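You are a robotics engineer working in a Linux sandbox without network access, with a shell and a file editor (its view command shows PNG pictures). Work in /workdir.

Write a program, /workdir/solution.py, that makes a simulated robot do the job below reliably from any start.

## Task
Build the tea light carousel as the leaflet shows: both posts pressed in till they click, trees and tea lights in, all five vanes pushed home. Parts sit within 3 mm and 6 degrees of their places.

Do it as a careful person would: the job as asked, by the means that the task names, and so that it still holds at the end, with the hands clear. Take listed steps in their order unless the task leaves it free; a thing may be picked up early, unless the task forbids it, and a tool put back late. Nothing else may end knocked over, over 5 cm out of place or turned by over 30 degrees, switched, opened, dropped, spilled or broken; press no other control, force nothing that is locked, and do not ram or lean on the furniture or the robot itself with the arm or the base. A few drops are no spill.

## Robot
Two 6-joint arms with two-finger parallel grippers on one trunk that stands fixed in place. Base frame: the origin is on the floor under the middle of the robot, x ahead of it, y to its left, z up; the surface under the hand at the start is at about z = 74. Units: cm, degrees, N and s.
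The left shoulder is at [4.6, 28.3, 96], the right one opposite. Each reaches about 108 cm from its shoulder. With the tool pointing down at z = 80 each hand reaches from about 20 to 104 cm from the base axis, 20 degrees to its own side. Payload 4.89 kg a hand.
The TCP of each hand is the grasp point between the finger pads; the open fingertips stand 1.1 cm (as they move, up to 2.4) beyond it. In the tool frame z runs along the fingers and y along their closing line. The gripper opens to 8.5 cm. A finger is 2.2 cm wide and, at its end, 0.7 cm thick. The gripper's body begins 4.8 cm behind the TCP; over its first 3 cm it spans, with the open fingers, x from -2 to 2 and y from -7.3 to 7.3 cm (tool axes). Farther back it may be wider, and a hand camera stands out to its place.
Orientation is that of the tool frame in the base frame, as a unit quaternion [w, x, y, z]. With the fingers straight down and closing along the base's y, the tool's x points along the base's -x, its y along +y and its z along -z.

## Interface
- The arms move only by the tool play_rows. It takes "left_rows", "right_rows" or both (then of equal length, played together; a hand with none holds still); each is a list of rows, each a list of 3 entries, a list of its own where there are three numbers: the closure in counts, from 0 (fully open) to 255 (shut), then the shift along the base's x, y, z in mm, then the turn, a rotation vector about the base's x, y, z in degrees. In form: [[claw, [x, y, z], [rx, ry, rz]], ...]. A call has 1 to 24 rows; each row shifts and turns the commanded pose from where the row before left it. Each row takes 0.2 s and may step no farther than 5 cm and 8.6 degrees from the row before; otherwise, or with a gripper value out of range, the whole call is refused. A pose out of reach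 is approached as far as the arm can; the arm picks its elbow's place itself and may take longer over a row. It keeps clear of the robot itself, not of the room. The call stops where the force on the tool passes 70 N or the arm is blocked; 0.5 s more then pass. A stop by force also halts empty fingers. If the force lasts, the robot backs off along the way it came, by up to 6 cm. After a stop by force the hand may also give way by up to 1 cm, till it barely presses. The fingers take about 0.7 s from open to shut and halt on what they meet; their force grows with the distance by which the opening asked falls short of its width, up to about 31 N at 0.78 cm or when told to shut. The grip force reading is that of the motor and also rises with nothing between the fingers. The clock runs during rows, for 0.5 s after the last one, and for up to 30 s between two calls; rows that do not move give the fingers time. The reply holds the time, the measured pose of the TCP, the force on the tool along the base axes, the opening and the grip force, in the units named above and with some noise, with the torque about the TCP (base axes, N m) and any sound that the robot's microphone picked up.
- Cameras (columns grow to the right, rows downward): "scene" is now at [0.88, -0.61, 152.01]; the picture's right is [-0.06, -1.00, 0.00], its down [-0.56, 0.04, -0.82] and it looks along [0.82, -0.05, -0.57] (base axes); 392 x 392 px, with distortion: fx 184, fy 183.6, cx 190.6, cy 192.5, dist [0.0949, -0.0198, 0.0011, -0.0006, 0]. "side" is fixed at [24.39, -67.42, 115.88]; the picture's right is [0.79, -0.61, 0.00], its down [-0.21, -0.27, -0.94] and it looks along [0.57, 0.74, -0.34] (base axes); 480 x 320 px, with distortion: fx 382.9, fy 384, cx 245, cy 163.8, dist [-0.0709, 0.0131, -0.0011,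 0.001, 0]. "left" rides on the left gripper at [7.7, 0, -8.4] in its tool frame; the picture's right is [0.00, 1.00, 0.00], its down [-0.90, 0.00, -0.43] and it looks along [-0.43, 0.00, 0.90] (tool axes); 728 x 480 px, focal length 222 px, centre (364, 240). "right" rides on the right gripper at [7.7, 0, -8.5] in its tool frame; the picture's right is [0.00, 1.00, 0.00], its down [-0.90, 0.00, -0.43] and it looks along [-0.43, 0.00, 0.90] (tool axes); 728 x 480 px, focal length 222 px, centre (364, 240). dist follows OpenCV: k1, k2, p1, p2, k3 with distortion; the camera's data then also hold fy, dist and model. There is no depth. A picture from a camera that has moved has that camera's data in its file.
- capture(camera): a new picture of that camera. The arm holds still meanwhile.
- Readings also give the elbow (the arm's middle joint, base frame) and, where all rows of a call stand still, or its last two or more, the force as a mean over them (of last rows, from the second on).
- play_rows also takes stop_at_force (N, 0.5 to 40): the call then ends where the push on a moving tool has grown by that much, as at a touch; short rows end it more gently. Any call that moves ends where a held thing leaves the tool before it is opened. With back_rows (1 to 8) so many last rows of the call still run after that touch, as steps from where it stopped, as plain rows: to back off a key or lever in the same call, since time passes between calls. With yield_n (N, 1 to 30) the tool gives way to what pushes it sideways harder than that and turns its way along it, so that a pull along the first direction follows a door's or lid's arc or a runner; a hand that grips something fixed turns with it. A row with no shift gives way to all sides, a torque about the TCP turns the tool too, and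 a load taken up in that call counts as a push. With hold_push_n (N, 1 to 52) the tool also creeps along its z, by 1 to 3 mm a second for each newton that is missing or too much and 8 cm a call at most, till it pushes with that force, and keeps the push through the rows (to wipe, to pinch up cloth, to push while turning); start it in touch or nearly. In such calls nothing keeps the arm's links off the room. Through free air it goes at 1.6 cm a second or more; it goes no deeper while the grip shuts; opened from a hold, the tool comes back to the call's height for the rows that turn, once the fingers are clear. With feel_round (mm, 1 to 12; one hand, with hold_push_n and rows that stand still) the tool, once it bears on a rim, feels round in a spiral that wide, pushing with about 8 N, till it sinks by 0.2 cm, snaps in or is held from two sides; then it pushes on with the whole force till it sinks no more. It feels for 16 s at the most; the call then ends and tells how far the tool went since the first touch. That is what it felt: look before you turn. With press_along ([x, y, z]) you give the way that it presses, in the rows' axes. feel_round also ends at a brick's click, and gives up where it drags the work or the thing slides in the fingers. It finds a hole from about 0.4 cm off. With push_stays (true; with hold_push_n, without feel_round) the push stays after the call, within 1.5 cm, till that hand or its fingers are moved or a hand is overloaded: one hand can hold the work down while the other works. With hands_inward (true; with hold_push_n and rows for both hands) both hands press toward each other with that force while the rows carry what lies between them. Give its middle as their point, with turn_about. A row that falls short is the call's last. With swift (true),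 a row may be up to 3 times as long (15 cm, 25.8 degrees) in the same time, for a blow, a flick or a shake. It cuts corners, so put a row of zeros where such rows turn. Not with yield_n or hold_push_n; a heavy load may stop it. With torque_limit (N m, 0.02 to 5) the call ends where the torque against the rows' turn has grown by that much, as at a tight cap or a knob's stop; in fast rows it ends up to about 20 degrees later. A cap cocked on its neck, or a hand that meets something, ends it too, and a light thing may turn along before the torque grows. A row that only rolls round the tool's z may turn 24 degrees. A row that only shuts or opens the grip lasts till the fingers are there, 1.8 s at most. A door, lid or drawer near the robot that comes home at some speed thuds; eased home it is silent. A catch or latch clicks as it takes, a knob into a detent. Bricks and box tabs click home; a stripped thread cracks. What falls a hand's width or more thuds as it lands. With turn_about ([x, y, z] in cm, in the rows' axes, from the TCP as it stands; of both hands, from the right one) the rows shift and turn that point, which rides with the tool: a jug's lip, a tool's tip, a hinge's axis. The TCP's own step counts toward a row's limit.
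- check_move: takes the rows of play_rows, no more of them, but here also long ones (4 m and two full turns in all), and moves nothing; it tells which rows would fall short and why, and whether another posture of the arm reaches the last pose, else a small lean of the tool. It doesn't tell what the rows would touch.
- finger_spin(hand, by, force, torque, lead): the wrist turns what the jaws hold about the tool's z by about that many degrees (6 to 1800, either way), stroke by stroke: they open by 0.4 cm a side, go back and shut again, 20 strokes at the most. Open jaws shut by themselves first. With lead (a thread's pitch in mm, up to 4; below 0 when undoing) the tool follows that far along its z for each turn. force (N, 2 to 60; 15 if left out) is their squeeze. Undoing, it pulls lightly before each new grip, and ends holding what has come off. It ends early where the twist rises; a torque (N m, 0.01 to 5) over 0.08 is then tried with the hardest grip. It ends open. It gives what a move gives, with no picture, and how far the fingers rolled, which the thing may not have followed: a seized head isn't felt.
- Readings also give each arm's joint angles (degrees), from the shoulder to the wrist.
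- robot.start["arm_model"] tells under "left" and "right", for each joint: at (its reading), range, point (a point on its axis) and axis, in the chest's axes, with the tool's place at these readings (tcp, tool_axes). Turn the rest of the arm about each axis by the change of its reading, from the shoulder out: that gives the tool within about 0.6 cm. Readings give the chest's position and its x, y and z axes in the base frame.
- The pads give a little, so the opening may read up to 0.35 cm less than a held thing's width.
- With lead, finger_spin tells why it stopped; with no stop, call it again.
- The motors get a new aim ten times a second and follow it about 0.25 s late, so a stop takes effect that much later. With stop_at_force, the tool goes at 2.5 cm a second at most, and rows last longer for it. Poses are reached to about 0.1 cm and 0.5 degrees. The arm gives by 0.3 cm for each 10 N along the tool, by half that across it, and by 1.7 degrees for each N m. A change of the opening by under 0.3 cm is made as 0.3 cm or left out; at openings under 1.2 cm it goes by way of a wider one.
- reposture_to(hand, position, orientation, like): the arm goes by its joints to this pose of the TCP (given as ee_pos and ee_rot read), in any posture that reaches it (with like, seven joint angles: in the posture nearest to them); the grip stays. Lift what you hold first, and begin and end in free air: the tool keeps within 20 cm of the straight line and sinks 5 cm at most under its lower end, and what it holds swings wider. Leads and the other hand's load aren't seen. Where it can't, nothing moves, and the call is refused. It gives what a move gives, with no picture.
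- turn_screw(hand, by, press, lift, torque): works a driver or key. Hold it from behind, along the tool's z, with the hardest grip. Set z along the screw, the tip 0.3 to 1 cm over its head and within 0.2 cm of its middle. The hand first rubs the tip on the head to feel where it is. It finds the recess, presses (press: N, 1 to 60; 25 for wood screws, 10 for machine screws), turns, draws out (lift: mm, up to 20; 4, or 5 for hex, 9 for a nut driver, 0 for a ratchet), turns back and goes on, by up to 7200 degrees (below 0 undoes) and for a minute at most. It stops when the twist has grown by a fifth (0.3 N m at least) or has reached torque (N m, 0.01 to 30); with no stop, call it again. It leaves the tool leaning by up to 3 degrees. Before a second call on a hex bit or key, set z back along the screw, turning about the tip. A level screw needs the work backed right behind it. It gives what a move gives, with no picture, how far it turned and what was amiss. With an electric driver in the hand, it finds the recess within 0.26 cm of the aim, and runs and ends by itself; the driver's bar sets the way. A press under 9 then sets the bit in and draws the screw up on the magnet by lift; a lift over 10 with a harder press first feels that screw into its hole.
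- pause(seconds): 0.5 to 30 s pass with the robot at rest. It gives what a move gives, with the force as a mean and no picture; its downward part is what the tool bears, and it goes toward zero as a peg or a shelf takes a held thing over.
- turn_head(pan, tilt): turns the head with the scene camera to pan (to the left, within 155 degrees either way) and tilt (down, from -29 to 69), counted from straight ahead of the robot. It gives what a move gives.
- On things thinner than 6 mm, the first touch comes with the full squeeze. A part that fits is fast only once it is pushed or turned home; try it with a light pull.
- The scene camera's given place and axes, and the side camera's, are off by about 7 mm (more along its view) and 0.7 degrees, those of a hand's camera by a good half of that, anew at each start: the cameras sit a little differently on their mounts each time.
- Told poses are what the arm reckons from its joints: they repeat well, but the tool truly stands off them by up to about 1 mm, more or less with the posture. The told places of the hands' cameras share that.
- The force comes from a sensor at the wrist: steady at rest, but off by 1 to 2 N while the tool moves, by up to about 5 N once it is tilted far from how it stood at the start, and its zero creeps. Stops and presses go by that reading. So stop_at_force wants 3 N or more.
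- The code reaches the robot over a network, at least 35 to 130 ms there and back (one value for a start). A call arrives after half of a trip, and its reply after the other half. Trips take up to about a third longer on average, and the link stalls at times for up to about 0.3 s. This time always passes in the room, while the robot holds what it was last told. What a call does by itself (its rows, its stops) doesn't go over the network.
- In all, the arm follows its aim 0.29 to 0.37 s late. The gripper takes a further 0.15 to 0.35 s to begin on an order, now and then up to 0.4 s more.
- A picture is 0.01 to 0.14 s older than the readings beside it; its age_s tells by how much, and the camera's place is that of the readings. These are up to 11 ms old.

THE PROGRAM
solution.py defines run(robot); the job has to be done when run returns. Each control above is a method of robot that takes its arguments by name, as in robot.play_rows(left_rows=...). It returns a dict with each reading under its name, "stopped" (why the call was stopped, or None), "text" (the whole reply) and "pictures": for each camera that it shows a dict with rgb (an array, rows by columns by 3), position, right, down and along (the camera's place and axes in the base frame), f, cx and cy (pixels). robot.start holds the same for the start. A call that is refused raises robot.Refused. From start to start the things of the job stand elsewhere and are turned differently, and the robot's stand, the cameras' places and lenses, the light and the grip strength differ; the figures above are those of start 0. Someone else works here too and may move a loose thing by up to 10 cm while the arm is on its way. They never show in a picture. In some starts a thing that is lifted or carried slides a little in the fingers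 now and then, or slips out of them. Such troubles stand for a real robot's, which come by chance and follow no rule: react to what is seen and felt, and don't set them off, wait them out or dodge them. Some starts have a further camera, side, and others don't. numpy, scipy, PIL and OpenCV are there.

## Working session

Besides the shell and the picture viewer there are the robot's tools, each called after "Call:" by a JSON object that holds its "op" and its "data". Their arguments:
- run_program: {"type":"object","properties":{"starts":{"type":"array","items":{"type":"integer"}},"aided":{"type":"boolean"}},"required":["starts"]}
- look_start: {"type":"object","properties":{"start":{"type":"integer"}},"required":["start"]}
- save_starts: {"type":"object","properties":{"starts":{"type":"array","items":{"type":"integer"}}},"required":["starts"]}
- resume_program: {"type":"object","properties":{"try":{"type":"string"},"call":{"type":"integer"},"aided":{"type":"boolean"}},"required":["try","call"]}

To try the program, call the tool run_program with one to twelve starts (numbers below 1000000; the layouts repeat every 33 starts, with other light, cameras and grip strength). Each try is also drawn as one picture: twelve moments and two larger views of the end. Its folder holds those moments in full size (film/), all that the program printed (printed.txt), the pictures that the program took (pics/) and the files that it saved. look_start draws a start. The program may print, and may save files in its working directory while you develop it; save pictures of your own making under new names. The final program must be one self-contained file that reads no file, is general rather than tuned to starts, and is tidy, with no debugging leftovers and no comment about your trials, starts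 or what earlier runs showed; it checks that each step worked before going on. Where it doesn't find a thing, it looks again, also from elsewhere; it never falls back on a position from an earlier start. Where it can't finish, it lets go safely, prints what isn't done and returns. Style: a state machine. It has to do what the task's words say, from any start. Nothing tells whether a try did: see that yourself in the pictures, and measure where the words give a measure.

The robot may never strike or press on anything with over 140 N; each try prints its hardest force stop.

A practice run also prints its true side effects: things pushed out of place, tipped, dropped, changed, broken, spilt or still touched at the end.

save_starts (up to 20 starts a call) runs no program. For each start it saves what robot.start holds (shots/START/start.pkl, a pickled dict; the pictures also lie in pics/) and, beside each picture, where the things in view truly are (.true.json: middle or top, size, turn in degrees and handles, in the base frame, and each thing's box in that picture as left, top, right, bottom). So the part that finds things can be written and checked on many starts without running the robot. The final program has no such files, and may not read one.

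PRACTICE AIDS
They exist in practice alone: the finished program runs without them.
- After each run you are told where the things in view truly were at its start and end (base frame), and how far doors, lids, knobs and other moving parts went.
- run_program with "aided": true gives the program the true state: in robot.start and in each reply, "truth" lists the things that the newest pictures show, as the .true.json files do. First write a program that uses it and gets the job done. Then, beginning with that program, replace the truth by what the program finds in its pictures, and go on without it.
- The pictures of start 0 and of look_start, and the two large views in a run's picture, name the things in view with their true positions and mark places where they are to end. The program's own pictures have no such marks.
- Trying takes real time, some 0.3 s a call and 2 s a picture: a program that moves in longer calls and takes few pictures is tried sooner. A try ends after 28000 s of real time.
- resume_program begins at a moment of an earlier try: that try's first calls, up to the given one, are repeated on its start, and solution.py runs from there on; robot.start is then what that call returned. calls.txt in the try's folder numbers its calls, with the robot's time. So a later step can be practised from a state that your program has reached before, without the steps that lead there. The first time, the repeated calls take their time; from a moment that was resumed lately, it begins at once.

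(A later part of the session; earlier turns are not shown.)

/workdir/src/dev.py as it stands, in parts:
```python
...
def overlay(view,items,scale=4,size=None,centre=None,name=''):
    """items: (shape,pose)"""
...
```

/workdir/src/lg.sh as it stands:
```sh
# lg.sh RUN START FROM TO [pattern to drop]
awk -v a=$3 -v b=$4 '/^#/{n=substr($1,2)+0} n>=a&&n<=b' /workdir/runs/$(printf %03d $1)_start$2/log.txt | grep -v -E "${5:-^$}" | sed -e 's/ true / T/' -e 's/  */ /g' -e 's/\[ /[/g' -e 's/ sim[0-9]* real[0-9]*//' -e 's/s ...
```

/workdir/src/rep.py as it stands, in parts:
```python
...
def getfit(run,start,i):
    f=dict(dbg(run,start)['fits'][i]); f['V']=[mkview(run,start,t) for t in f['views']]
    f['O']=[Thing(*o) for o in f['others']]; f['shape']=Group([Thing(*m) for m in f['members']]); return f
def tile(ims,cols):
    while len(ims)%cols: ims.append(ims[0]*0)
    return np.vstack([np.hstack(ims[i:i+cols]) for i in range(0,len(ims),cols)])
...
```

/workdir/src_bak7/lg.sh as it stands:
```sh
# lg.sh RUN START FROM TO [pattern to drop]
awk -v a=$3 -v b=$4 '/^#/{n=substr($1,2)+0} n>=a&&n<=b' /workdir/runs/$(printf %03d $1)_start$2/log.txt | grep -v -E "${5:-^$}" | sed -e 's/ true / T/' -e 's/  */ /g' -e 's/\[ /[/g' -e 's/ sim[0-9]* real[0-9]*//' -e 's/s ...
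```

```bash
cd /workdir/src; cat g_plan.py
```

```text
# --------------------------------------------------------------------------- grasps and seats

SLACK = 1.1                # how much wider than the part the fingers open
APPROACH = 4.0             # the last stretch to a part, along the fingers
HOVER = 1.0                # how far before its seat a part is lined up
CUP_SQUEEZE = 0.38         # a tea light's thin cup gets only this much, for about 8 N
SIDE_PLAY = {"light": 0.2, "hub": 0.4, "vane": 0.3}


def from_above(pitch, low):
    """A grip on an upright part with the pads' lowest corner at height low, just before the axis."""
    before = np.interp(pitch, [0, 20, 45], [PAD_HALF, 0.4, 0.3])
    return from_aside(pitch, low, 2 * PAD_HALF * np.cos(np.radians(pitch)) - before, abs(pitch - 25) / 40)


def from_aside(pitch, low, beyond, cost):
    """A grip with the pads' lowest corner at height low and their other corner that far beyond the axis."""
    c, s = np.cos(np.radians(pitch)), np.sin(np.radians(pitch))
    return pitch, (beyond - PAD_HALF * c, 0, low + PAD_HALF * s), cost


def by_edges(pitch, depth, cost):
    """A grip on a vane's straight edges with the pads' lowest corner that far below its middle plane."""
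    return pitch, (5.9, 0, PAD_HALF * abs(np.sin(np.radians(pitch))) - depth), cost


class Hold:
    """The grips that suit a kind of part, as tool poses (grip, side, 4, 4) in its frame.

    A grip is given as the tool's pitch, the place of the fingertips and a cost.
    """

    def __init__(self, kind, width, sides, grips):
        self.width, self.spins = width, np.array([yawed(360 / sides * side) for side in range(sides)])
        self.closed = width - CUP_SQUEEZE if kind == "light" else 0.0
        self.least = max(width - 0.55, self.closed + 0.1)
        balls = gripper_balls(width + SLACK)
        poses, costs = [], []
        for pitch, tip, cost in grips:
            for roll in (0, 180):
                R = tool_turn(0, pitch, roll)
                pose = frame(R, np.array(tip) - fingertip(width) * R[:, 2])
                if np.min(SHAPES[kind].distance(carry(pose, balls[:, :3])) - balls[:, 3]) > 0.2:
                    poses.append(pose)
                    costs.append(cost + roll / 180 * (5.0 if kind == "vane" else 0.7))
        self.poses, self.costs = self.spins @ np.array(poses)[:, None], np.array(costs)[:, None]


HOLDS = {kind: Hold(kind, *rest) for kind, *rest in [
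    ("turntable", 2.15, 30, [from_above(pitch, DISC + 0.25) for pitch in (0, 15, 30, 45)]),
    ("tree", 2.2, 30, [from_above(pitch, TREE_PEG + 0.18) for pitch in (0, 15, 30, 45)]
     + [from_aside(pitch, low, beyond, 1.5 + 6 * (0.95 - beyond))
        for pitch, low in ((54, 0.42), (60, 0.46), (66, 0.5)) for beyond in (0.71, 0.79, 0.87, 0.95)]
     + [from_aside(pitch, 0.1, beyond, 3 * (0.75 - beyond)) for pitch in (75, 87, 99, 111) for beyond in (0.45, 0.75)]),
    ("light", 3.8, 30, [from_above(pitch, 0.6) for pitch in (0, 15, 30, 45)]),
    ("post", 1.4, 30, [from_aside(pitch, low, beyond, abs(pitch - 45) / 30 + 1.5 * (1.5 - beyond))
                       for pitch in (30, 45, 60, 75, 90) for low in (6.5, 9.0) for beyond in (1.5, 0.65)]),
    ("bridge", 2.6, 2, [from_above(pitch, 0.15) for pitch in (0, 10, 20, 30, 40)]),
    ("spindle", 1.0, 30, [from_aside(pitch, 11.2, beyond, abs(pitch - 55) / 30 + 1.5 * (1.4 - beyond))
                          for pitch in (30, 42, 55, 68, 85) for beyond in (1.4, 0.44)]),
    ("hub", 5.2, 30, [from_above(pitch, 0.3) for pitch in (0, 15, 30, 45)]),
    ("vane", 3.6, 1, [by_edges(pitch, 0.55 + abs(pitch) / 150, abs(pitch - 6) / 12) for pitch in (-12, 0, 6, 12, 18, 24)]
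     + [by_edges(0, 0.3, 2.0), by_edges(0, 0.12, 4.0)])]}


def kept_off(kind, grasps):
    """By how much the fingertips, landing on the turntable, keep a tree from going all the way in."""
    tips = grasps[..., 2, 3] + fingertip(HOLDS[kind].width) * grasps[..., 2, 2] - PAD_HALF * np.abs(grasps[..., 2, 0])
    return np.maximum(TREE_PEG - tips, 0) * (kind == "tree")


def backed(tool, by):
    """Tool poses drawn back along the fingers."""
    return tool @ frame(None, (0, 0, -by))


def strain(arm, tools, width, skip, give=0.0):
    """How tight the worst of a series (step, ..., 4, 4) of tool poses is in reach and room; infinite where it fails."""
    cost = np.full(tools.shape[1:-2], np.inf)
    within = arm.kinematics.solve(tools)[1].min(0) > 0.3 - give
    if within.any():
        _, reach, gaps = arm.judge(tools[:, within], width, skip)
        tight = 3 * np.exp(-reach / 2) + np.exp(-gaps / 0.4).sum(0)
        cost[within] = np.where(gaps.min(0) > -0.05 - give, tight, np.inf).max(0)
    return cost


def delivery_strain(arm, part, grasps, seat, give=0.0):
    """The strain of taking a part to its seat with these grasps, letting go and drawing back."""
    width, short = HOLDS[part.kind].width, kept_off(part.kind, grasps) * (seat.depth > 0)
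    grasps = shifted(grasps, (short + 0.1 * (short > 0))[..., None] * UP)
    tools = np.array([stop @ grasps for stop in seat.stops()])
    leaving = np.array([backed(tools[-1], by) for by in (0, APPROACH / 2, APPROACH)])
    cost = np.maximum(strain(arm, tools, width, [part], give), strain(arm, leaving, width + SLACK, [part], give))
    return np.where(short < 0.4 + give / 2, cost, np.inf)


class Plan:
    """The best grasp by which an arm can take a part to a seat or, without one, just hold it."""

    def __init__(self, arm, part, seat=None):
        self.arm, self.part, self.seat, self.cost = arm, part, seat, np.inf
        hold = HOLDS[part.kind]
        ends = [part.pose] + [part.pose @ END_FOR_END] * (part.kind == "spindle" and part.tilt > 45)
        takings = [hold.costs + strain(arm, np.array([backed(pose @ hold.poses, by) for by in (0, APPROACH / 2, APPROACH)]),
                                       hold.width + SLACK, [part]) for pose in ends]
        if np.isinf(takings).all():
            return
        delivery = delivery_strain(arm, part, hold.poses, seat) if seat else np.zeros(hold.poses.shape[:2])
        last_roll = arm.kinematics.solve((seat.goal if seat else part.pose) @ hold.poses)[0][..., 5]
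        for pose, taking in zip(ends, takings):
            first_roll = arm.kinematics.solve(pose @ hold.poses)[0][..., 5]
            for spin in range(0, len(hold.spins), len(hold.spins) // seat.symmetry) if seat else [0]:
                costs = taking + np.roll(delivery, -spin, 1) + np.abs(first_roll - np.roll(last_roll, -spin, 1)) / 200
                if costs.min() < self.cost:
                    self.cost, self.pose = costs.min(), pose
                    self.grasp = hold.poses[np.unravel_index(costs.argmin(), costs.shape)]


def cheapest(plans):
    """The best of some plans, or None if none of them works."""
    best = min(plans, key=lambda plan: plan.cost, default=None)
    return best if best and np.isfinite(best.cost) else None


class Push:
    """The best pose from which an arm's shut fingertips, starting at a spot, can push a part the given way.

    A vane jams unless it is pushed along its middle, so it is met with one edge of the fingers.
    """

    TURNS = np.array([tool_turn(yaw, pitch, roll) for pitch in (0, 10, 20, 30)
                      for yaw in range(-90, 91, 30) for roll in range(-80, 100, 20)])
    EDGES = gripper_balls(0)[:8, :3][np.abs(gripper_balls(0)[:8, 1]) > 0] - 1.1 * UP

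    def __init__(self, arm, seat, spot, way):
        self.arm, self.seat = arm, seat
        ways = unit(way) @ self.TURNS
        costs = 6 * np.abs(np.arccos(ways[:, 2]) - np.arccos(-UP @ unit(way))) + self.TURNS[:, 2, 2] + 1
        contacts = np.tile(fingertip(0) * UP, (len(ways), 1))
        if seat.kind == "vane":
            contacts = self.EDGES[np.argmax(ways @ self.EDGES.T, 1)]
            costs += np.abs(np.degrees(np.arctan2(np.abs(ways[:, 1]), np.abs(ways[:, 0]))) - 35) ** 2 / 150
        tools = np.array([frame(R, spot - R @ contact) for R, contact in zip(self.TURNS, contacts)])
        costs += strain(arm, np.array([shifted(tools, by) for by in (0, way, APPROACH * UP)]), 0.0, [seat.part])
        costs += np.abs(arm.kinematics.solve(tools)[0][:, 5] - arm.kinematics.solve(arm.aim)[0][5]) / 200
        self.cost, self.tool = costs.min(), tools[costs.argmin()]


class Seat:
    """The place of one part in the frame of the part that bears it, and how deep it goes in there.

    A part in a tight seat is fitted to the pictures as one with its bearer.
    """

    def __init__(self, kind, bearer, place, depth, symmetry=30, tight=False):
        self.kind, self.bearer, self.place, self.depth = kind, bearer, place, depth
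        self.symmetry, self.tight = symmetry, tight
        self.part, self.home, self.pushes = None, False, 0
        self.borne = []
        if bearer:
            bearer.borne.append(self)

    @property
    def goal(self):
        return self.bearer.part.pose @ self.place

    @property
    def rest(self):
        """The pose of the part once it is let go."""
        return self.goal @ VANE_SAG if self.kind == "vane" else self.goal

    @property
    def way_out(self):
        return self.goal[:3, 0 if self.kind == "vane" else 2]

    @property
    def bearing(self):
        """The heading at which the seat lies from its bearer's axis."""
        return heading((self.goal - self.bearer.part.pose)[:3, 3])

    @property
    def standout(self):
        """How far the part stands out of the seat."""
        return self.way_out @ (self.part.pose - self.goal)[:3, 3]

    def drawn(self, by):
        return shifted(self.goal, by * self.way_out)

    def stops(self):
        return [self.drawn(by) for by in (self.depth + HOVER + 1.5, self.depth, 0)]

    def load(self):
        """The part in this seat with all that it bears."""
        return [self.part] + [part for seat in self.borne if seat.part for part in seat.load()]

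    def body(self):
        return [self.part] + [seat.part for seat in self.borne if seat.part and seat.tight]

    def vacate(self):
        self.part, self.home, self.pushes = None, False, 0
        for seat in self.borne:
            seat.vacate()

    def move(self, pose):
        change = pose @ inverse(self.part.pose)
        for part in self.load():
            part.pose = change @ part.pose

    def misfit(self, pose):
        """By how many cm and degrees a part at this pose is off the seat."""
        middle = Thing(self.kind, pose).centre
        off = carry(pose, middle) - carry(self.rest, middle)
        along = off @ self.way_out
        across = np.linalg.norm(off - along * self.way_out) - SIDE_PLAY.get(self.kind, 0.1)
        return max(abs(along), across), angle_between(pose[:3, 2], self.rest[:3, 2])

    def holds(self, pose):
        distance, angle = self.misfit(pose)
        return distance < 0.28 and angle < 7.0


class RestingPlace:
    """A free spot on the mat where a part can be put down, to be taken up again in a better way."""

    depth, way_out, bearer, part = 0.0, UP, None, None

    def __init__(self, part, spot, yaw):
        lying = part.kind in ("post", "spindle") or (part.kind == "tree" and part.tilt > 45)
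        R = turn([0, 0, yaw]) @ turn([0, LYING_TILT[part.kind] if lying else 0, 0])
        balls = part.shape.balls
        height = {"vane": 0.75, "post": 1.5, "spindle": 1.5}.get(part.kind, -np.min(balls[:, :3] @ R[2] - balls[:, 3]))
        self.goal = frame(R, spot - R @ part.centre * [1, 1, 0] + height * UP)
        self.kind, self.symmetry = part.kind, len(HOLDS[part.kind].spins)

    def drawn(self, by):
        return shifted(self.goal, by * UP)

    def stops(self):
        return [self.drawn(by) for by in (HOVER + 1.5, 0.1)]


def roomy_spots(room, part):
    """A few spots on the mat that have room for a part, nearest the robot's middle first."""
    grid = lattice(*(np.arange(3 - half, half - 2.9, 2.0) for half in MAT_HALF), [0.0])
    spots = carry(room.board.pose, grid)
    room_round = np.min([room.clutter_distance(spots + 0.5 * UP)]
                        + [other.clearance(spots + 0.5 * UP, cap=20.0) for other in room.others(part)], 0)
    spare = room_round - np.linalg.norm(part.half)
    score = np.where(spare > 0.8, np.minimum(spare, 5.0) - np.linalg.norm(spots[:, :2], axis=1) / 10, -np.inf)
    for _ in range(5):
        if np.isfinite(score.max()):
            spot = spots[score.argmax()]
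            score[np.linalg.norm(spots - spot, axis=1) < 7] = -np.inf
            yield spot


def resting_places(room, part):
    yaws = (180, 150, 210, 120, 240) if part.kind in LYING_TILT else (0,) if part.kind == "vane" else (90,)
    return (RestingPlace(part, spot, yaw) for spot in roomy_spots(room, part) for yaw in yaws)


def leaflet():
    """The seats in the leaflet's order, from the base up."""
    base = Seat("base", None, None, 0)
    turntable = Seat("turntable", base, yawed(90, BEARING_TOP * UP), PIN, symmetry=2)
    trees = [Seat("tree", turntable, frame(None, (x, 0, DISC - TREE_PEG)), TREE_PEG, tight=True) for x in (-TREE_SPAN, TREE_SPAN)]
    lights = [Seat("light", base, frame(None, (x, 0, 0)), CUP_RIM) for x in (-CUP_SPAN, CUP_SPAN)]
    posts = [Seat("post", base, frame(None, (0, y, -POST_PEG)), POST_PEG, tight=True) for y in (-POST_SPAN, POST_SPAN)]
    bridge_height = POST_SHOULDER - POST_PEG
    bridge = Seat("bridge", base, yawed(90, bridge_height * UP), POST_PEG, symmetry=2, tight=True)
    spindle = Seat("spindle", base, frame(None, SPINDLE_FOOT * UP), bridge_height + BRIDGE_THICKNESS - SPINDLE_FOOT)
    hub = Seat("hub", spindle, frame(None, (SPINDLE_LENGTH - HUB_BORE) * UP), HUB_BORE)
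    vanes = [Seat("vane", hub, slot_frame(i) @ frame(None, (-SLOT_DEPTH, 0, 0)), SLOT_DEPTH, symmetry=1, tight=True) for i in range(5)]
    return [base, turntable, *trees, *lights, *posts, bridge, spindle, hub, *vanes]
```

```bash
cd /workdir/src; bash lg.sh 44 1 278 400 '^zz' 170 | grep -v -E 'settle (vane|post|light|hub|spindle|bridge)' | head -70
```

```text
#278 CHOOSE  plan left tree [85.64 43.81 74.92] -> [69.97 -9. 76.21] cost 2.1 pitch 87
#278 FIND  f160 settle tree v[280, 282] s0.64 [85.48 43.78 74.86] t99.2 y-97 d[-0.15 -0.03 -0.06] r12.2 T[85.5 43.5 74.9] t99 y-39.0
#282 PICK  f161 fit tree v[284] s0.75 [85.56 43.76 74.94] t99.2 y-97 d[0.08 -0.02 0.08] r2.2 T[85.5 43.5 74.9] t99 y-39.0
 f162 fit tree v[280, 282, 284] s0.68 [85.57 43.76 74.88] t99.0 y-97 d[0.09 -0.02 0.01] r2.5 T[85.5 43.5 74.9] t99 y-39.0
 f163 fit tree v[288] s0.70 [85.58 43.78 77.29] t99.7 y-98 d[-0.02 -0.02 -0.07] r1.0 T[85.6 43.5 77.4] t99 y-43.0
#288 TRANSPORT #292 ALIGN  f164 fit tree v[294] s0.74 [67.37 -8.98 76.85] t98.7 y0 d[0. 0.01 0. ] r0.3 T[67.4 -9.1 77. ] t98 y55.0
 target [68.41 -9. 77.8 ] way [0. 0. 1.]
#294 INSERT  #295 l 5 [68.45, -8.98, 78.07] [-0.76, -0.37, 0.34] w 2.2 
 #296 l 10 [68.45, -8.98, 77.73] [-1.3, -0.2, 1.2] w 2.2 STOP5
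#296 RELEASE  !!! SETBACK in RELEASE 1
#299 CHOOSE  plan right tree [67.43 -8.98 75.73] -> [83.56 -2.74 77.93] cost 3.9 pitch 54
#302 AIM  f165 best base v[305, 307] s0.87 [83.88 0.06 76.38] t0.2 y-0 d[-0.06 -0.08 0.05] r0.0 T[83.9 0. 76.4] t0 y-90.0
 f166 best turntable v[305, 307] s0.81 [83.88 0.05 78.58] t0.1 y82 d[0.02 0. -0.04] r1.0 T[83.9 0. 78.6] t0 y-98.0
#307 FIND  f167 settle tree v[309, 311] s0.84 [67.35 -9.06 75.76] t99.0 y-0 d[-0.08 -0.08 0.03] r0.4 T[67.4 -9.1 75.8] t99 y55.0
#311 PICK  f168 fit tree v[314] s0.86 [67.35 -9.03 75.78] t98.9 y-0 d[0. 0.03 0.02] r0.2 T[67.4 -9.1 75.8] t99 y55.0
 f169 fit tree v[309, 311, 314] s0.85 [67.35 -9.05 75.75] t99.1 y-0 d[0. 0.01 -0. ] r0.0 T[67.4 -9.1 75.8] t99 y55.0
 f170 fit tree v[318] s0.80 [67.36 -8.98 78.21] t99.6 y2 d[0.03 -0. -0.01] r0.8 T[67.4 -9.1 78.3] t99 y54.0
#318 TRANSPORT #320 ALIGN  f171 fit tree v[322] s0.76 [83.57 -2.92 82.19] t0.3 y106 d[0.01 -0.06 -0.01] r0.2 T[83.5 -2.9 82.2] t1 y94.0
 f172 best turntable v[322] s0.79 [83.89 0.06 78.58] t0.1 y82 d[0.02 0. 0. ] r0.0 T[83.9 0. 78.6] t0 y-98.0
 target [83.94 -4.38 81.35] way [-0. -0. 1.]
#322 INSERT  #323 r 5 [83.94, -4.43, 81.61] [1.08, -0.08, 0.55] w 2.2 
 #324 r 15 [83.97, -4.49, 80.75] [0.1, -1.1, 1.4] w 2.2 STOP9
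 f173 fit turntable v[325] s0.74 [83.94 -0.03 78.67] t6.6 y82 d[0.04 -0.09 0.09] r6.6 T[83.9 -0.1 78.7] t7 y-98.0
#325 RELEASE #328 CHECK  f174 best base v[330, 332] s0.87 [83.88 0.11 76.35] t0.2 y-0 d[-0.01 0.04 -0.03] r0.1 T[83.9 0. 76.4] t0 y-90.0
 f175 best turntable+1 v[330, 332] s0.80 [83.89 0.05 78.57] t0.3 y86 d[0.01 -0.05 0.02] r4.2 T[83.9 0. 78.6] t0 y-94.0
 f176 fit tree v[330, 332] s0.80 [83.7 -2.86 80.53] t0.2 y86 d[0. -0.01 -0.01] r0.1 T[83.7 -2.9 80.5] t0 y99.0
 f177 settle tree v[330, 332] s0.80 [83.7 -2.86 80.53] t0.2 y86 d[0. -0.01 -0.01] r0.2 T[83.7 -2.9 80.5] t0 y99.0
#332 CHOOSE  plan left tree [81.59 17.57 77.43] -> [84.09 2.95 77.97] cost 0.9 pitch 30
#333 AIM  f178 best base v[335, 337] s0.83 [83.92 0.15 76.36] t0.2 y-0 d[0.04 0.05 0.01] r0.1 T[83.9 0. 76.4] t0 y-90.0
 f179 best turntable+1 v[335, 337] s0.76 [83.92 0.12 78.6 ] t0.6 y86 d[-0.02 0.02 0.02] r0.5 T[83.9 0. 78.6] t0 y-94.0
#337 FIND  f180 settle tree v[339, 341] s0.73 [81.54 17.55 77.46] t1.2 y-1 d[-0.05 -0.02 0.03] r1.0 T[81.5 17.4 77.5] t0 y31.0
#341 PICK  f181 fit tree v[343] s0.72 [81.51 17.47 77.46] t0.7 y-1 d[-0.03 -0.08 -0. ] r0.8 T[81.5 17.4 77.5] t0 y31.0
 f182 fit tree v[339, 341, 343] s0.71 [81.52 17.54 77.48] t1.0 y-1 d[-0.02 -0.01 0.02] r0.1 T[81.5 17.4 77.5] t0 y31.0
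 f183 fit tree v[347] s0.80 [81.5 17.44 79.96] t1.8 y-1 d[0.03 -0.16 -0.01] r1.0 T[81.5 17.4 80. ] t0 y31.0
#347 TRANSPORT #348 ALIGN  f184 fit tree v[350] s0.75 [84.12 2.99 82.27] t0.5 y-10 d[0. -0.06 -0.03] r0.3 T[84.1 3. 82.3] t2 y23.0
 f185 best turntable+1 v[350] s0.76 [83.92 0.14 78.59] t0.6 y86 d[0. 0.03 -0. ] r0.3 T[83.9 0. 78.6] t0 y-94.0
 target [84.02 3.79 82.32] way [-0.01 -0.01 1. ]
#350 INSERT  #351 l 5 [84.05, 3.8, 82.59] [-1.34, -0.37, -0.45] w 2.17 
 #352 l 15 [84.03, 3.84, 81.89] [-0.8, -0.4, 1.2] w 2.17 STOP8
 f186 fit turntable v[353] s0.49 [83.96 0.16 78.64] t2.7 y86 d[0.04 0.01 0.05] r3.0 T[83.9 0.2 78.7] t8 y-95.0
#353 RELEASE #356 CHECK  f187 best base v[358, 360] s0.83 [83.9 0.14 76.32] t0.2 y-0 d[-0.02 -0.02 -0.04] r0.2 
 f188 best turntable+2 v[358, 360] s0.52 [83.89 0.13 78.56] t0.4 y86 d[-0.01 0.01 -0. ] r0.3 T[83.9 0. 78.6] t0 y-95.0
 f189 fit tree v[358, 360] s0.17 [84.23 3.29 80.46] t4.1 y86 d[0.15 0.27 -0.08] r4.4 T[85.9 0.8 79.6] t99 y41.0
 f190 settle tree v[358, 360] s0.22 [84.58 3.34 80.12] t10.3 y82 d[0.5 0.32 -0.43] r10.9 T[85.9 0.8 79.6] t99 y41.0
 f191 best base v[362, 364] s0.84 [83.91 0.13 76.3 ] t0.2 y0 d[0.01 -0.01 -0.02] r0.2 T[83.9 0. 76.4] t0 y-90.0
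 f192 best turntable+2 v[362, 364] s0.55 [83.89 0.13 78.57] t0.4 y86 d[-0.01 0.01 0.04] r0.5 T[83.9 0. 78.6] t0 y-95.0
 f193 fit tree v[362, 364] s0.21 [84.1 2.89 80.51] t1.9 y86 d[0. -0.13 -0.06] r1.8 T[85.9 0.8 79.6] t99 y41.0
 f194 settle tree v[362, 364] s0.29 [84.56 3.35 80.18] t15.9 y78 d[0.46 0.33 -0.4 ] r17.9 T[85.9 0.8 79.6] t99 y41.0
 !!! SETBACK in CHECK 1
#364 RECOVER #364 INSPECT  f195 best base v[366, 368] s0.86 [83.93 0.19 76.35] t0.2 y-0 d[0.02 0.06 0.05] r0.0 T[83.9 0. 76.4] t0 y-90.0
 f196 best turntable+1 v[366, 368] s0.77 [83.88 0.15 78.64] t0.6 y86 d[-0.03 -0.05 0.02] r0.3 T[83.9 0. 78.6] t0 y-95.0
 f197 fit tree v[366, 368] s0.76 [83.65 -2.74 80.63] t0.9 y86 d[0.01 0.01 0.01] r0.3 T[83.6 -2.9 80.5] t0 y98.0
#368 SURVEY #393 IDENTIFY  f198 best base v[380, 393, 378, 391] s0.84 [83.92 0.15 76.31] t0.2 y-0 d[-0.01 -0.04 -0.05] r0.0 T[83.9 0. 76.4] t0 y-90.0
 f209 settle tree v[380, 393, 378, 391] s0.75 [85.96 0.85 79.55] t101.2 y126 d[0.06 0.16 -0.94] r22.3 T[85.9 0.8 79.6] t99 y41.0
 !!! SETBACK in IDENTIFY 2
#393 RECOVER #393 SURVEY 
```

```bash
cd /workdir/src; bash lg.sh 44 9 140 330 '^zz' 150 | grep -v -E 'settle (vane|post|hub|spindle|bridge)|best base' | awk '/plan.*light/{p=1} p' | head -75
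```

```text
#155 CHOOSE  plan right light [62.58 -25.44 75.64] -> [77.08 0.1 76.78] cost 1.5 pitch 15
#160 FIND  f80 settle light v[162, 164] s0.87 [62.47 -25.47 75.67] t23.9 y115 d[-0.11 -0.03 0.02] r4.3 T[62.6 -25.4 75.4] t23 y62.0
#164 PICK  f81 fit light v[166] s0.86 [62.46 -25.46 75.65] t23.8 y115 d[-0.01 0.01 -0.02] r0.1 T[62.6 -25.4 75.4] t23 y62.0
 f82 fit light v[162, 164, 166] s0.86 [62.46 -25.48 75.65] t23.6 y115 d[-0.01 -0.01 -0.02] r0.3 T[62.6 -25.4 75.4] t23 y62.0
 f83 fit light v[170] s0.87 [62.38 -25.55 78.1 ] t24.0 y115 d[-0.02 0.03 0.01] r0.3 T[62.5 -25.5 77.9] t22 y63.0
#170 TRANSPORT #171 ALIGN  f84 fit light v[173] s0.86 [76.95 -0.22 79.27] t0.9 y132 d[-0.03 0.02 -0.02] r0.3 T[77. -0.2 79. ] t2 y75.0
 target [77.19 -0.21 80.34] way [-0.01 -0. 1. ]
#173 INSERT  #174 r 5 [77.19, -0.25, 80.64] [0.17, -0.49, -0.46] w 3.72 
 #175 r 13 [77.17, -0.21, 80.02] [0.2, 0.0, 0.7] w 3.72 STOP7
 f87 fit light v[180, 182] s0.73 [77.05 -0.05 77.88] t0.6 y-0 d[0.03 0.09 0. ] r0.0 T[77. -0.1 77.7] t0 y75.0
 f88 settle light v[180, 182] s0.82 [76.98 -0.11 77.94] t3.0 y4 d[-0.04 0.03 0.06] r5.3 T[77. -0.1 77.7] t0 y75.0
#182 CHOOSE  plan right light [90.9 -38.49 75.76] -> [90.84 -0.22 76.91] cost 1.2 pitch 30
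#186 FIND  f90 settle light v[188, 190] s0.88 [91. -38.42 75.56] t19.0 y-64 d[0.11 0.07 -0.21] r2.8 T[91. -38.2 75.3] t19 y148.0
#190 PICK  f91 fit light v[192] s0.88 [90.99 -38.46 75.52] t19.4 y-64 d[-0.01 -0.04 -0.03] r0.5 T[91. -38.2 75.3] t19 y148.0
 f92 fit light v[188, 190, 192] s0.87 [90.99 -38.43 75.56] t19.2 y-64 d[-0.01 -0. 0. ] r0.6 T[91. -38.2 75.3] t19 y148.0
 f93 fit light v[196] s0.86 [90.98 -38.46 78.05] t19.6 y-64 d[0.01 -0.03 0.04] r0.6 T[90.9 -38.2 77.8] t19 y148.0
#196 TRANSPORT #197 ALIGN  f94 fit light v[199] s0.80 [90.7 -0.16 79.43] t0.5 y-12 d[0.02 -0. 0. ] r0.2 T[90.6 -0.1 79.1] t2 y-161.0
 target [90.13 -0.12 80.41] way [-0.01 -0. 1. ]
#199 INSERT  #200 r 5 [90.11, -0.12, 80.71] [-0.12, 0.96, -0.51] w 3.76 
 #201 r 13 [90.19, -0.08, 80.4] [-0.2, 1.6, -0.7] w 3.76 STOP5
 #202 r 5 [90.17, -0.09, 81.48] [0.15, 0.88, -0.91] w 3.76 
 !!! MISS light
#202 ALIGN  f96 fit light v[204] s0.47 [90.7 -0.12 79.29] t1.1 y-12 d[-0.08 -0. -0.13] r1.6 T[90.6 -0.1 79.2] t8 y-160.0
 f97 best light v[204] s0.78 [91.38 -0.15 79.23] t7.9 y-12 d[0.97 -0.04 -0.12] r2.0 T[90.6 -0.1 79.2] t8 y-160.0
 target [89.21 -0.11 80.4 ] way [-0.01 -0. 1. ]
#204 INSERT  #205 r 7 [89.1, -0.12, 80.69] [0.07, 0.98, -0.56] w 3.72 
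 #206 r 13 [89.15, -0.13, 80.51] [-0.7, 0.8, 0.5] w 3.72 STOP6
 #207 r 5 [89.09, -0.13, 81.5] [-0.45, 1.03, -0.95] w 3.72 
 !!! MISS light
#207 ALIGN  f99 fit light v[209] s0.54 [90.69 -0.18 79.37] t0.4 y-12 d[0.01 -0. 0.05] r0.0 T[90. -0.1 79.2] t0 y-159.0
 f100 best light v[209] s0.51 [91.28 -0.15 79.28] t3.0 y-12 d[0.6 0.02 -0.04] r2.6 T[90. -0.1 79.2] t0 y-159.0
 target [89.17 -0.1 80.35] way [-0.01 -0. 1. ]
#209 INSERT  #210 r 5 [89.29, -0.1, 80.6] [-0.22, 1.35, -0.58] w 3.72 
 #211 r 13 [89.28, -0.07, 80.49] [-0.2, 1.7, 0.3] w 3.72 STOP5
 #212 r 5 [89.28, -0.09, 81.42] [-0.16, 1.28, -0.62] w 3.72 
 !!! MISS light
#212 ALIGN  f102 fit light v[214] s0.54 [90.69 -0.13 79.37] t0.4 y-13 d[-0. -0. 0.01] r0.1 T[89.9 0. 79.2] t1 y-160.0
 f103 best light v[214] s0.52 [91.16 -0.13 79.24] t0.2 y-13 d[0.47 0. -0.13] r0.3 T[89.9 0. 79.2] t1 y-160.0
 target [89.18 -0.11 80.34] way [-0.01 -0. 1. ]
#214 INSERT  #215 r 5 [89.13, 0.02, 80.62] [-0.78, 1.14, -0.4] w 3.72 
 #216 r 13 [89.11, 0.01, 80.48] [-1.1, 0.7, 0.8] w 3.72 STOP5
 #217 r 5 [89.1, 0.03, 81.43] [-0.19, 0.73, -0.85] w 3.72 
 !!! MISS light
#217 ALIGN  f105 fit light v[219] s0.54 [90.68 -0.14 79.33] t0.5 y-12 d[-0. -0. 0.] r0.1 T[90. 0. 79.1] t1 y-159.0
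 f106 best light v[219] s0.50 [91.54 -0.14 79.17] t2.9 y-12 d[0.86 0.01 -0.16] r2.4 T[90. 0. 79.1] t1 y-159.0
 target [89.14 -0.12 80.33] way [-0.01 -0. 1. ]
#219 INSERT  #220 r 5 [89.09, -0.26, 81.14] [0.2, 1.5, -1.0] w 3.72 STOP4
 #221 r 5 [89.13, -0.25, 82.14] [-1.09, 1.44, -0.56] w 3.72 
 !!! MISS light
#221 ALIGN  f108 fit light v[223] s0.21 [90.58 -0.31 79.23] t0.2 y-12 d[-0.06 0. -0.09] r0.7 T[89.9 -0.2 80. ] t1 y-159.0
 f109 best light v[223] s0.59 [91.12 -0.29 80.02] t1.5 y-12 d[0.48 0.03 0.69] r1.1 T[89.9 -0.2 80. ] t1 y-159.0
 target [88.7 -0.12 80.48] way [-0.01 -0. 1. ]
#223 INSERT  #224 r 6 [88.79, -0.08, 81.18] [0.1, 0.9, -0.5] w 3.72 STOP5
 #225 r 5 [88.78, -0.1, 82.21] [-0.73, 1.36, -0.53] w 3.72 
 !!! MISS light
#225 ALIGN  f111 fit light v[227] s0.31 [90.79 -0.21 79.61] t2.5 y-12 d[0.12 0. 0.24] r1.7 T[89.4 -0.1 80. ] t8 y-158.0
 f112 best light v[227] s0.49 [89.72 -0.22 79.51] t19.4 y-13 d[-1.41 0. -0.27] r8.7 T[89.4 -0.1 80. ] t8 y-158.0
 target [90.57 -0.13 81.25] way [-0.01 -0. 1. ]
#227 INSERT  #228 r 9 [90.57, -0.23, 81.57] [-0.41, 0.46, -0.61] w 3.72 
 #229 r 13 [90.61, -0.19, 80.68] [0.6, 0.1, 0.1] w 3.72 STOP10
 f115 fit light v[234, 236] s0.55 [90.6 0.01 77.97] t0.6 y-1 d[-0.16 0.11 0. ] r0.0 T[90.5 -0.1 78.1] t15 y-155.0
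 f116 settle light v[234, 236] s0.84 [90.68 -0.1 78.34] t15.8 y-4 d[-0.08 0.01 0.38] r16.7 T[90.5 -0.1 78.1] t15 y-155.0
 f118 fit light v[238, 240] s0.50 [90.67 -0.19 78.01] t0.6 y-0 d[-0.1 -0.08 0. ] r0.0 T[90.5 -0.1 78.1] t15 y-155.0
 f119 settle light v[238, 240] s0.58 [90.42 -0.26 77.87] t16.6 y7 d[-0.35 -0.15 -0.15] r18.0 T[90.5 -0.1 78.1] t15 y-155.0
 !!! SETBACK in CHECK 1
 f121 best turntable+2 v[242, 244] s0.81 [83.9 -0.08 78.55] t0.6 y90 d[0.04 -0.02 0.03] r1.9 T[83.9 0. 78.6] t0 y91.0
 f122 fit tree v[242, 244] s0.84 [83.95 -2.99 80.52] t0.3 y90 d[0.01 0. -0. ] r0.5 T[84. -2.9 80.5] t0 y-144.0
 f123 fit tree v[242, 244] s0.85 [83.92 2.79 80.54] t1.0 y90 d[0.02 -0.01 -0.01] r0.4 T[83.9 2.9 80.5] t0 y81.0
 f124 fit light v[242, 244] s0.68 [77.04 -0.02 77.87] t0.6 y-0 d[0.09 -0.01 0. ] r0.0 T[77. -0.1 77.7] t0 y75.0
 f133 settle light v[270, 256, 264, 250] s0.67 [90.66 -0.33 78.13] t13.8 y9 d[0.24 -0.06 0.27] r28.5 T[90.5 -0.1 78.1] t15 y-155.0
#270 CHOOSE  plan right light [90.66 -0.33 78.13] -> [90.87 -0.17 76.9 ] cost 1.4 pitch 30
#276 FIND  f158 settle light v[278, 280] s0.84 [90.66 -0.17 78.45] t15.3 y7 d[-0.01 0.16 0.31] r7.9 T[90.5 -0.1 78.1] t15 y-155.0
#280 PICK  f159 fit light v[282] s0.86 [90.7 -0.2 78.39] t15.7 y7 d[0.05 -0.03 -0.06] r0.4 T[90.5 -0.1 78.1] t15 y-155.0
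 f160 fit light v[278, 280, 282] s0.85 [90.66 -0.17 78.45] t15.3 y7 d[0.01 -0.01 0. ] r0.1 T[90.5 -0.1 78.1] t15 y-155.0
 f161 fit light v[286] s0.84 [90.61 -0.19 79.87] t16.1 y7 d[0.01 -0.01 -0.03] r0.7 T[90.5 -0.1 79.6] t15 y-155.0
```

```bash
cd /workdir/src; cat rep.py; cat dev.py | head -40; cat show.py
```

```text
exec(open('/workdir/src/dev.py').read())
def folder(run,start): return '/workdir/runs/%03d_start%d'%(run,start)
_D={}
def dbg(run,start):
    if (run,start) not in _D: _D[run,start]=pickle.load(open(folder(run,start)+'/dbg.pkl','rb'))
    return _D[run,start]
def mkview(run,start,t):
    n,hand,tool,mount,width,f,centre,cast=t
    fs=glob.glob(folder(run,start)+'/v%03d.png'%n)
    v=View.__new__(View); v.eye=Eye(); v.eye.mount=mount; v.eye.cast=cast; v.tool,v.width,v.f,v.centre=tool,width,f,centre
    v.rgb=cv2.imread(fs[0])[:,:,::-1].astype(np.float32); v.n=n; return v
def getfit(run,start,i):
    f=dict(dbg(run,start)['fits'][i]); f['V']=[mkview(run,start,t) for t in f['views']]
    f['O']=[Thing(*o) for o in f['others']]; f['shape']=Group([Thing(*m) for m in f['members']]); return f
def tile(ims,cols):
    while len(ims)%cols: ims.append(ims[0]*0)
    return np.vstack([np.hstack(ims[i:i+cols]) for i in range(0,len(ims),cols)])
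def show(run,start,ids,out='/workdir/v/o.png',size=(420,340),cols=3,scale=None):
    ims=[]
    for i in ids:
        f=getfit(run,start,i)
        for v in f['V']: ims.append(overlay(v,[(f['shape'],f['pose'])],scale=scale,size=size,name='f%d v%d'%(i,v.n)))
    cv2.imwrite(out,tile(ims,min(cols,len(ims))))
if __name__=='__main__' and len(sys.argv)>3 and sys.argv[0].endswith('rep.py'): show(int(sys.argv[1]),int(sys.argv[2]),list(map(int,sys.argv[3:])))
import sys,pickle,glob,time,os
from scipy.optimize import least_squares
sys.path.insert(0,'/workdir/src')
from mont import L,mont
def build(*names):
    return ''.join(open('/workdir/src/%s.py'%n).read() for n in names)
exec(build(*[n for n in ('a_head','b_shapes','c_view','d_find','e_room','f_arm','g_plan','h_job') if os.path.exists('/workdir/src/%s.py'%n)]))
def overlay(view,items,scale=4,size=None,centre=None,name=''):
    """items: (shape,pose)"""
    P=[];K=[];W=[]
    for sh,T in items:
        p,_,_,k=sh.seen_from(carry(inverse(T),view.pose[:3,3])); P.append(view.project(carry(T,p)));K.append(k);W.append(carry(T,p))
    P=np.vstack(P);K=np.hstack(K)
    ok=(P[:,0]>0)&(P[:,0]<728)&(P[:,1]>0)&(P[:,1]<480)
    if not ok.any(): ok[:]=True
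    lo,hi=P[ok].min(0)-10,P[ok].max(0)+10
    c=(lo+hi)/2 if centre is None else np.array(centre)
    if size is None: size=(int((hi-lo)[0]*scale),int((hi-lo)[1]*scale))
    elif scale is None: scale=min(size[0]/(hi-lo)[0],size[1]/(hi-lo)[1])
    M=np.array([[scale,0,size[0]/2-scale*c[0]],[0,scale,size[1]/2-scale*c[1]]])
    im=cv2.warpAffine(np.ascontiguousarray(view.rgb[:,:,::-1].astype(np.uint8)),M,size,flags=cv2.INTER_CUBIC)
    vis=view.shows(np.vstack(W))
    for p,k,o in zip(P@M[:,:2].T+M[:,2],K,vis):
        if np.abs(p).max()<1e4: cv2.circle(im,(int(p[0]*16),int(p[1]*16)),14,[(255,0,255),(0,255,0),(0,255,255),(255,255,0)][k] if o else (128,128,128),-1,cv2.LINE_AA,4)
    cv2.putText(im,name,(3,14),0,0.5,(0,255,255),1)
    return im
def nudge(T,x): return frame(turn(x[3:6])@T[:3,:3],T[:3,3]+x[:3])
def shapefit(make,x0,views,sigmas=(4,3,2,1.5,1,0.7,0.7),prior=None,setup=None,verbose=True):
    """make(x)->list of (shape,pose); generic numeric fit by closest-edge distance"""
    x=np.array(x0,float); prior=np.ones(len(x)) if prior is None else np.array(prior,float)
    for sg in sigmas:
        if setup: setup(x)
        items=make(x); tg=[]
        for vi,v in enumerate(views):
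            for ii,(sh,T) in enumerate(items):
                m=Match(sh,T,v,2.5*sg)
                if m.count:
                    g,w,_,_=m.residuals(T,sg); tg.append((vi,ii,m.points,m.pixels+g[:,None]*m.across,m.across,np.sqrt(w)))
        def res(x):
            if setup: setup(x)
import sys
sys.path.insert(0,'/workdir/src')
from mont import *
run=int(sys.argv[1]); names=sys.argv[2].split(','); box=eval(sys.argv[3]) if len(sys.argv)>3 else None; s=float(sys.argv[4]) if len(sys.argv)>4 else 1; cols=int(sys.argv[5]) if len(sys.argv)>5 else 2
l=L(run)
mont([crop(e,box,s) for e in l if names==['all'] or e['name'] in names],cols,'/workdir/v/show.png')
```

```bash
cd /workdir/src; cat > t_a.py <<'E'
exec(open('/workdir/src/rep.py').read())
ims=[]
for i in (94,96,97,99):
    f=getfit(44,9,i); v=f['V'][0]
    ims.append(overlay(v,[(f['shape'],f['pose'])],scale=2.6,size=(460,400),name='f%d v%d'%(i,v.n)))
    print(i,[t for t in f['truth'] if 'light' in t['name']][-1])
cv2.imwrite('/workdir/v/o.png',tile(ims,2))
E
python3 t_a.py
```

```text
94 {'name': 'beeswax tea light', 'centre': [90.6, -0.1, 79.1], 'size': [3.8, 3.7, 1.6], 'yaw': -161.0, 'tilt': 2, 'foot_top_z': [78.3, 80.0]}
96 {'name': 'beeswax tea light', 'centre': [90.6, -0.1, 79.2], 'size': [3.8, 3.7, 1.6], 'yaw': -160.0, 'tilt': 8, 'foot_top_z': [78.1, 80.3]}
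97 {'name': 'beeswax tea light', 'centre': [90.6, -0.1, 79.2], 'size': [3.8, 3.7, 1.6], 'yaw': -160.0, 'tilt': 8, 'foot_top_z': [78.1, 80.3]}
99 {'name': 'beeswax tea light', 'centre': [90.0, -0.1, 79.2], 'size': [3.8, 3.7, 1.6], 'yaw': -159.0, 'tilt': 0, 'foot_top_z': [78.4, 80.0]}
```

View /workdir/v/o.png

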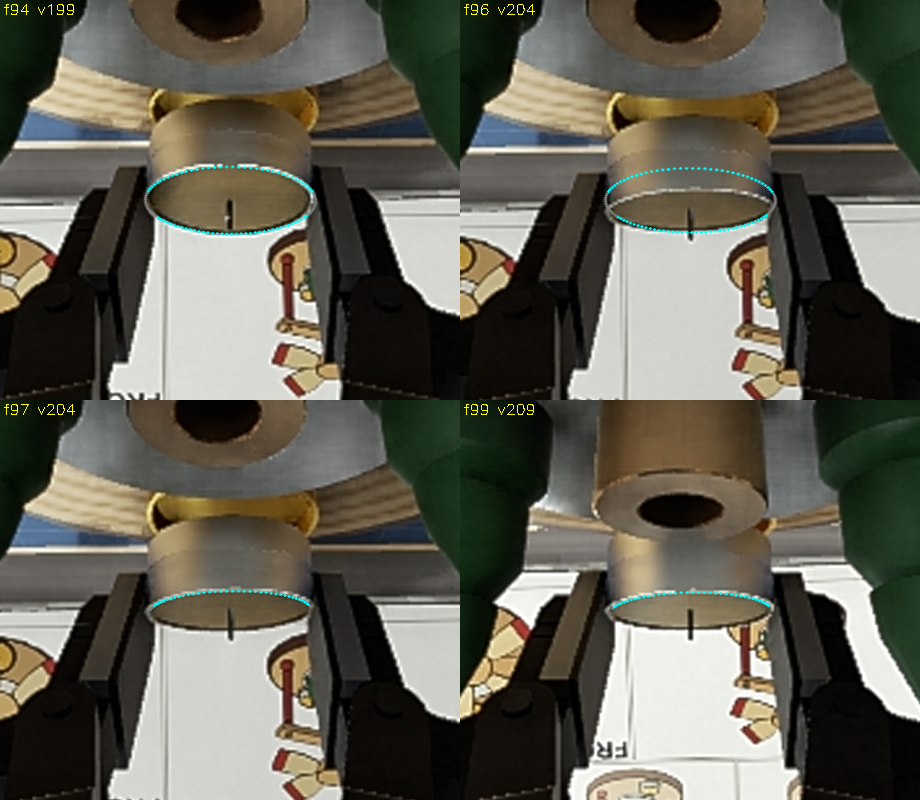

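```bash
cd /workdir/src; sed -n 80,150p b_shapes.py; cat a_head.py | sed -n 1,100p
```

```text
        """Signed distance of points from the blocks."""
        gap = np.abs(points[..., None, :] - self.blocks[:, :3]) - self.blocks[:, 3:6]
        side = np.hypot(np.maximum(gap[..., 0], 0), np.maximum(gap[..., 1], 0)) - self.blocks[:, 6]
        side += np.minimum(np.maximum(gap[..., 0], gap[..., 1]), 0)
        outside = np.hypot(np.maximum(side, 0), np.maximum(gap[..., 2], 0))
        return (outside + np.minimum(np.maximum(side, gap[..., 2]), 0)).min(-1)

    @cached_property
    def balls(self):
        """Balls (x, y, z, radius) that together stand for the blocks."""
        balls = []
        for x, y, z, hx, hy, hz, radius in self.blocks:
            r = min(max(radius, min(hx, hy)), hz, 1.0)
            spans = [np.linspace(-h, h, 1 + int(np.ceil(2 * h / 0.9))) for h in np.maximum([hx + radius - r, hy + radius - r, hz - r], 0)]
            if radius > r:
                phi = np.linspace(0, 2 * np.pi, int(6 * radius) + 4, endpoint=False)
                spots = [(k * (radius - r) * np.cos(a), k * (radius - r) * np.sin(a)) for a in phi for k in (1, 0.5)[:1 + (radius > 2.2)]]
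            else:
                spots = [(a, b) for a in spans[0] for b in spans[1]]
            balls += [(x + a, y + b, z + c, r) for a, b in spots for c in spans[2]]
        return np.array(balls)

    def contains(self, points, skin=0.03):
        x, y, z = np.moveaxis(points, -1, 0)
        inside = np.zeros(x.shape, bool)
        for at, heights, radii in self.lathes:
            level = (z > heights[0] + skin) & (z < heights[-1] - skin)
            inside[level] |= np.hypot(x[level] - at[0], y[level] - at[1]) < np.interp(z[level], heights, radii) - skin
        for corners, bottom, top in self.prisms:
            level = (z > bottom + skin) & (z < top - skin)
            u, v = x[level], y[level]
            odd = np.zeros(u.shape, bool)
            for a, b in zip(corners, np.roll(corners, -1, 0)):
                if a[1] != b[1]:
                    odd ^= ((a[1] > v) != (b[1] > v)) & (u < a[0] + (v - a[1]) * (b[0] - a[0]) / (b[1] - a[1]))
            inside[level] |= odd
        return inside

    def seen_from(self, eye):
        """Points, tangents, outward directions and kinds of the edges in sight of eye."""
        e = self.edges
        sight = unit(eye - e[:, :3])
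        a, b, kind = np.sum(e[:, 6:9] * sight, 1), np.sum(e[:, 9:12] * sight, 1), e[:, 15]
        contour = (a > 0) != (b > 0)
        keep = np.where(kind >= HOLE, a > np.where(kind == HOLE, 0.42, 0.25), contour | ((kind == CREASE) & (np.minimum(a, b) > 0)))
        found = [np.column_stack([e[:, :6], e[:, 12:15], np.where(contour & (kind == CREASE), OUTLINE, kind)])[keep]]
        if self.cones:
            x, y, radius, z, n_out, n_up = np.array(self.cones).T
            cosine = (radius - n_up * (eye[2] - z) / n_out) / np.maximum(np.hypot(eye[0] - x, eye[1] - y), 1e-6)
            for sign in (-1, 1):
                phi = np.arctan2(eye[1] - y, eye[0] - x) + sign * np.arccos(np.clip(cosine, -1, 1))
                c, s = np.cos(phi), np.sin(phi)
                found.append(np.column_stack([x + radius * c, y + radius * s, z, -n_up * c, -n_up * s, n_out,
                                              n_out * c, n_out * s, n_up, 0 * z + OUTLINE])[np.abs(cosine) < 0.95])
        found = np.vstack(found)
        steps = 0.12 * 1.12 ** np.arange(44)
        rays = found[:, None, :3] + steps[steps < self.reach, None] * unit(eye - found[:, :3])[:, None]
        found = found[~self.contains(rays).any(1)]
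        return found[:, :3], found[:, 3:6], found[:, 6:9], found[:, 9].astype(int)


# Sizes of the kit, in cm. A part's origin lies on its axis, at its lowest point unless noted.
MAT_HALF = np.array([16.0, 36.0])
BOARD_RIM = 1.0            # bare wood round the mat
MAT_RISE = 0.87            # the board's mat above the table
RACK_RISE = 1.35           # the brown racks above the mat
BASE_RISE = 2.0            # the base's top above the mat
POST_SPAN, CUP_SPAN, TREE_SPAN = 7.2, 6.9, 2.9
BEARING_TOP, CUP_RIM = 1.0, 0.4
PIN, DISC, BOSS = 0.9, 0.77, 2.27
TREE_PEG, POST_PEG, POST_SHOULDER, POST_LENGTH = 0.7, 1.2, 12.2, 13.4
from enum import Enum, auto
from functools import cached_property

import cv2
import numpy as np
from scipy import ndimage
from scipy.optimize import linear_sum_assignment
from scipy.spatial.transform import Rotation

UP = np.array([0.0, 0.0, 1.0])
HANDS = ("left", "right")


# --------------------------------------------------------------------------- geometry

def unit(v):
    v = np.asarray(v, float)
    return v / np.maximum(np.linalg.norm(v, axis=-1, keepdims=True), 1e-12)


def turn(rotvec_deg):
    """Rotation matrix of a rotation vector in degrees."""
    return cv2.Rodrigues(np.radians(np.asarray(rotvec_deg, float)))[0]


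def turn_of(R):
    """Rotation vector, in degrees, of a rotation matrix."""
    return np.degrees(Rotation.from_matrix(R).as_rotvec())


def frame(R=None, p=(0.0, 0.0, 0.0)):
    T = np.eye(4)
    if R is not None:
        T[:3, :3] = R
    T[:3, 3] = p
    return T


def inverse(T):
    return np.linalg.inv(T)


def carry(T, points):
    return np.asarray(points, float) @ T[:3, :3].T + T[:3, 3]


def shifted(T, by):
    T = T.copy()
    T[..., :3, 3] += by
    return T


def apart(A, B):
    """Distance and angle between two poses."""
    return np.linalg.norm(A[:3, 3] - B[:3, 3]), np.linalg.norm(turn_of(A[:3, :3] @ B[:3, :3].T))


def blend(A, B, share):
    R = turn(share * turn_of(B[:3, :3] @ A[:3, :3].T)) @ A[:3, :3]
    return frame(R, A[:3, 3] + share * (B[:3, 3] - A[:3, 3]))


def line(A, B, step, degrees=4.0):
    """Evenly spaced poses after A up to B."""
    distance, angle = apart(A, B)
    count = int(np.ceil(max(distance / step, angle / degrees, 1e-6)))
    return [blend(A, B, (i + 1) / count) for i in range(count)]


def yawed(deg, p=(0.0, 0.0, 0.0)):
    return frame(turn([0, 0, deg]), p)


def angle_between(a, b):
    return float(np.degrees(np.arccos(np.clip(unit(a) @ unit(b), -1, 1))))


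def heading(v):
    return float(np.degrees(np.arctan2(v[1], v[0])))


def wrap(deg, period=360.0):
    return (deg + period / 2) % period - period / 2


def swing(a, b):
    """The shortest rotation that takes direction a to direction b."""
    axis = np.cross(unit(a), unit(b))
    if np.linalg.norm(axis) < 1e-9:
        axis = np.cross(a, [0.3, 0.5, 0.8])
    return turn(unit(axis) * angle_between(a, b))


def tool_turn(yaw, pitch, roll=0.0):
    """Fingers down, leant forward by pitch toward yaw; at roll 0 the camera is underneath."""
    return turn([0, 0, yaw]) @ turn([0, -pitch, 0]) @ np.diag([-1.0, 1.0, -1.0]) @ turn([0, 0, roll])


# --------------------------------------------------------------------------- kinematics
```

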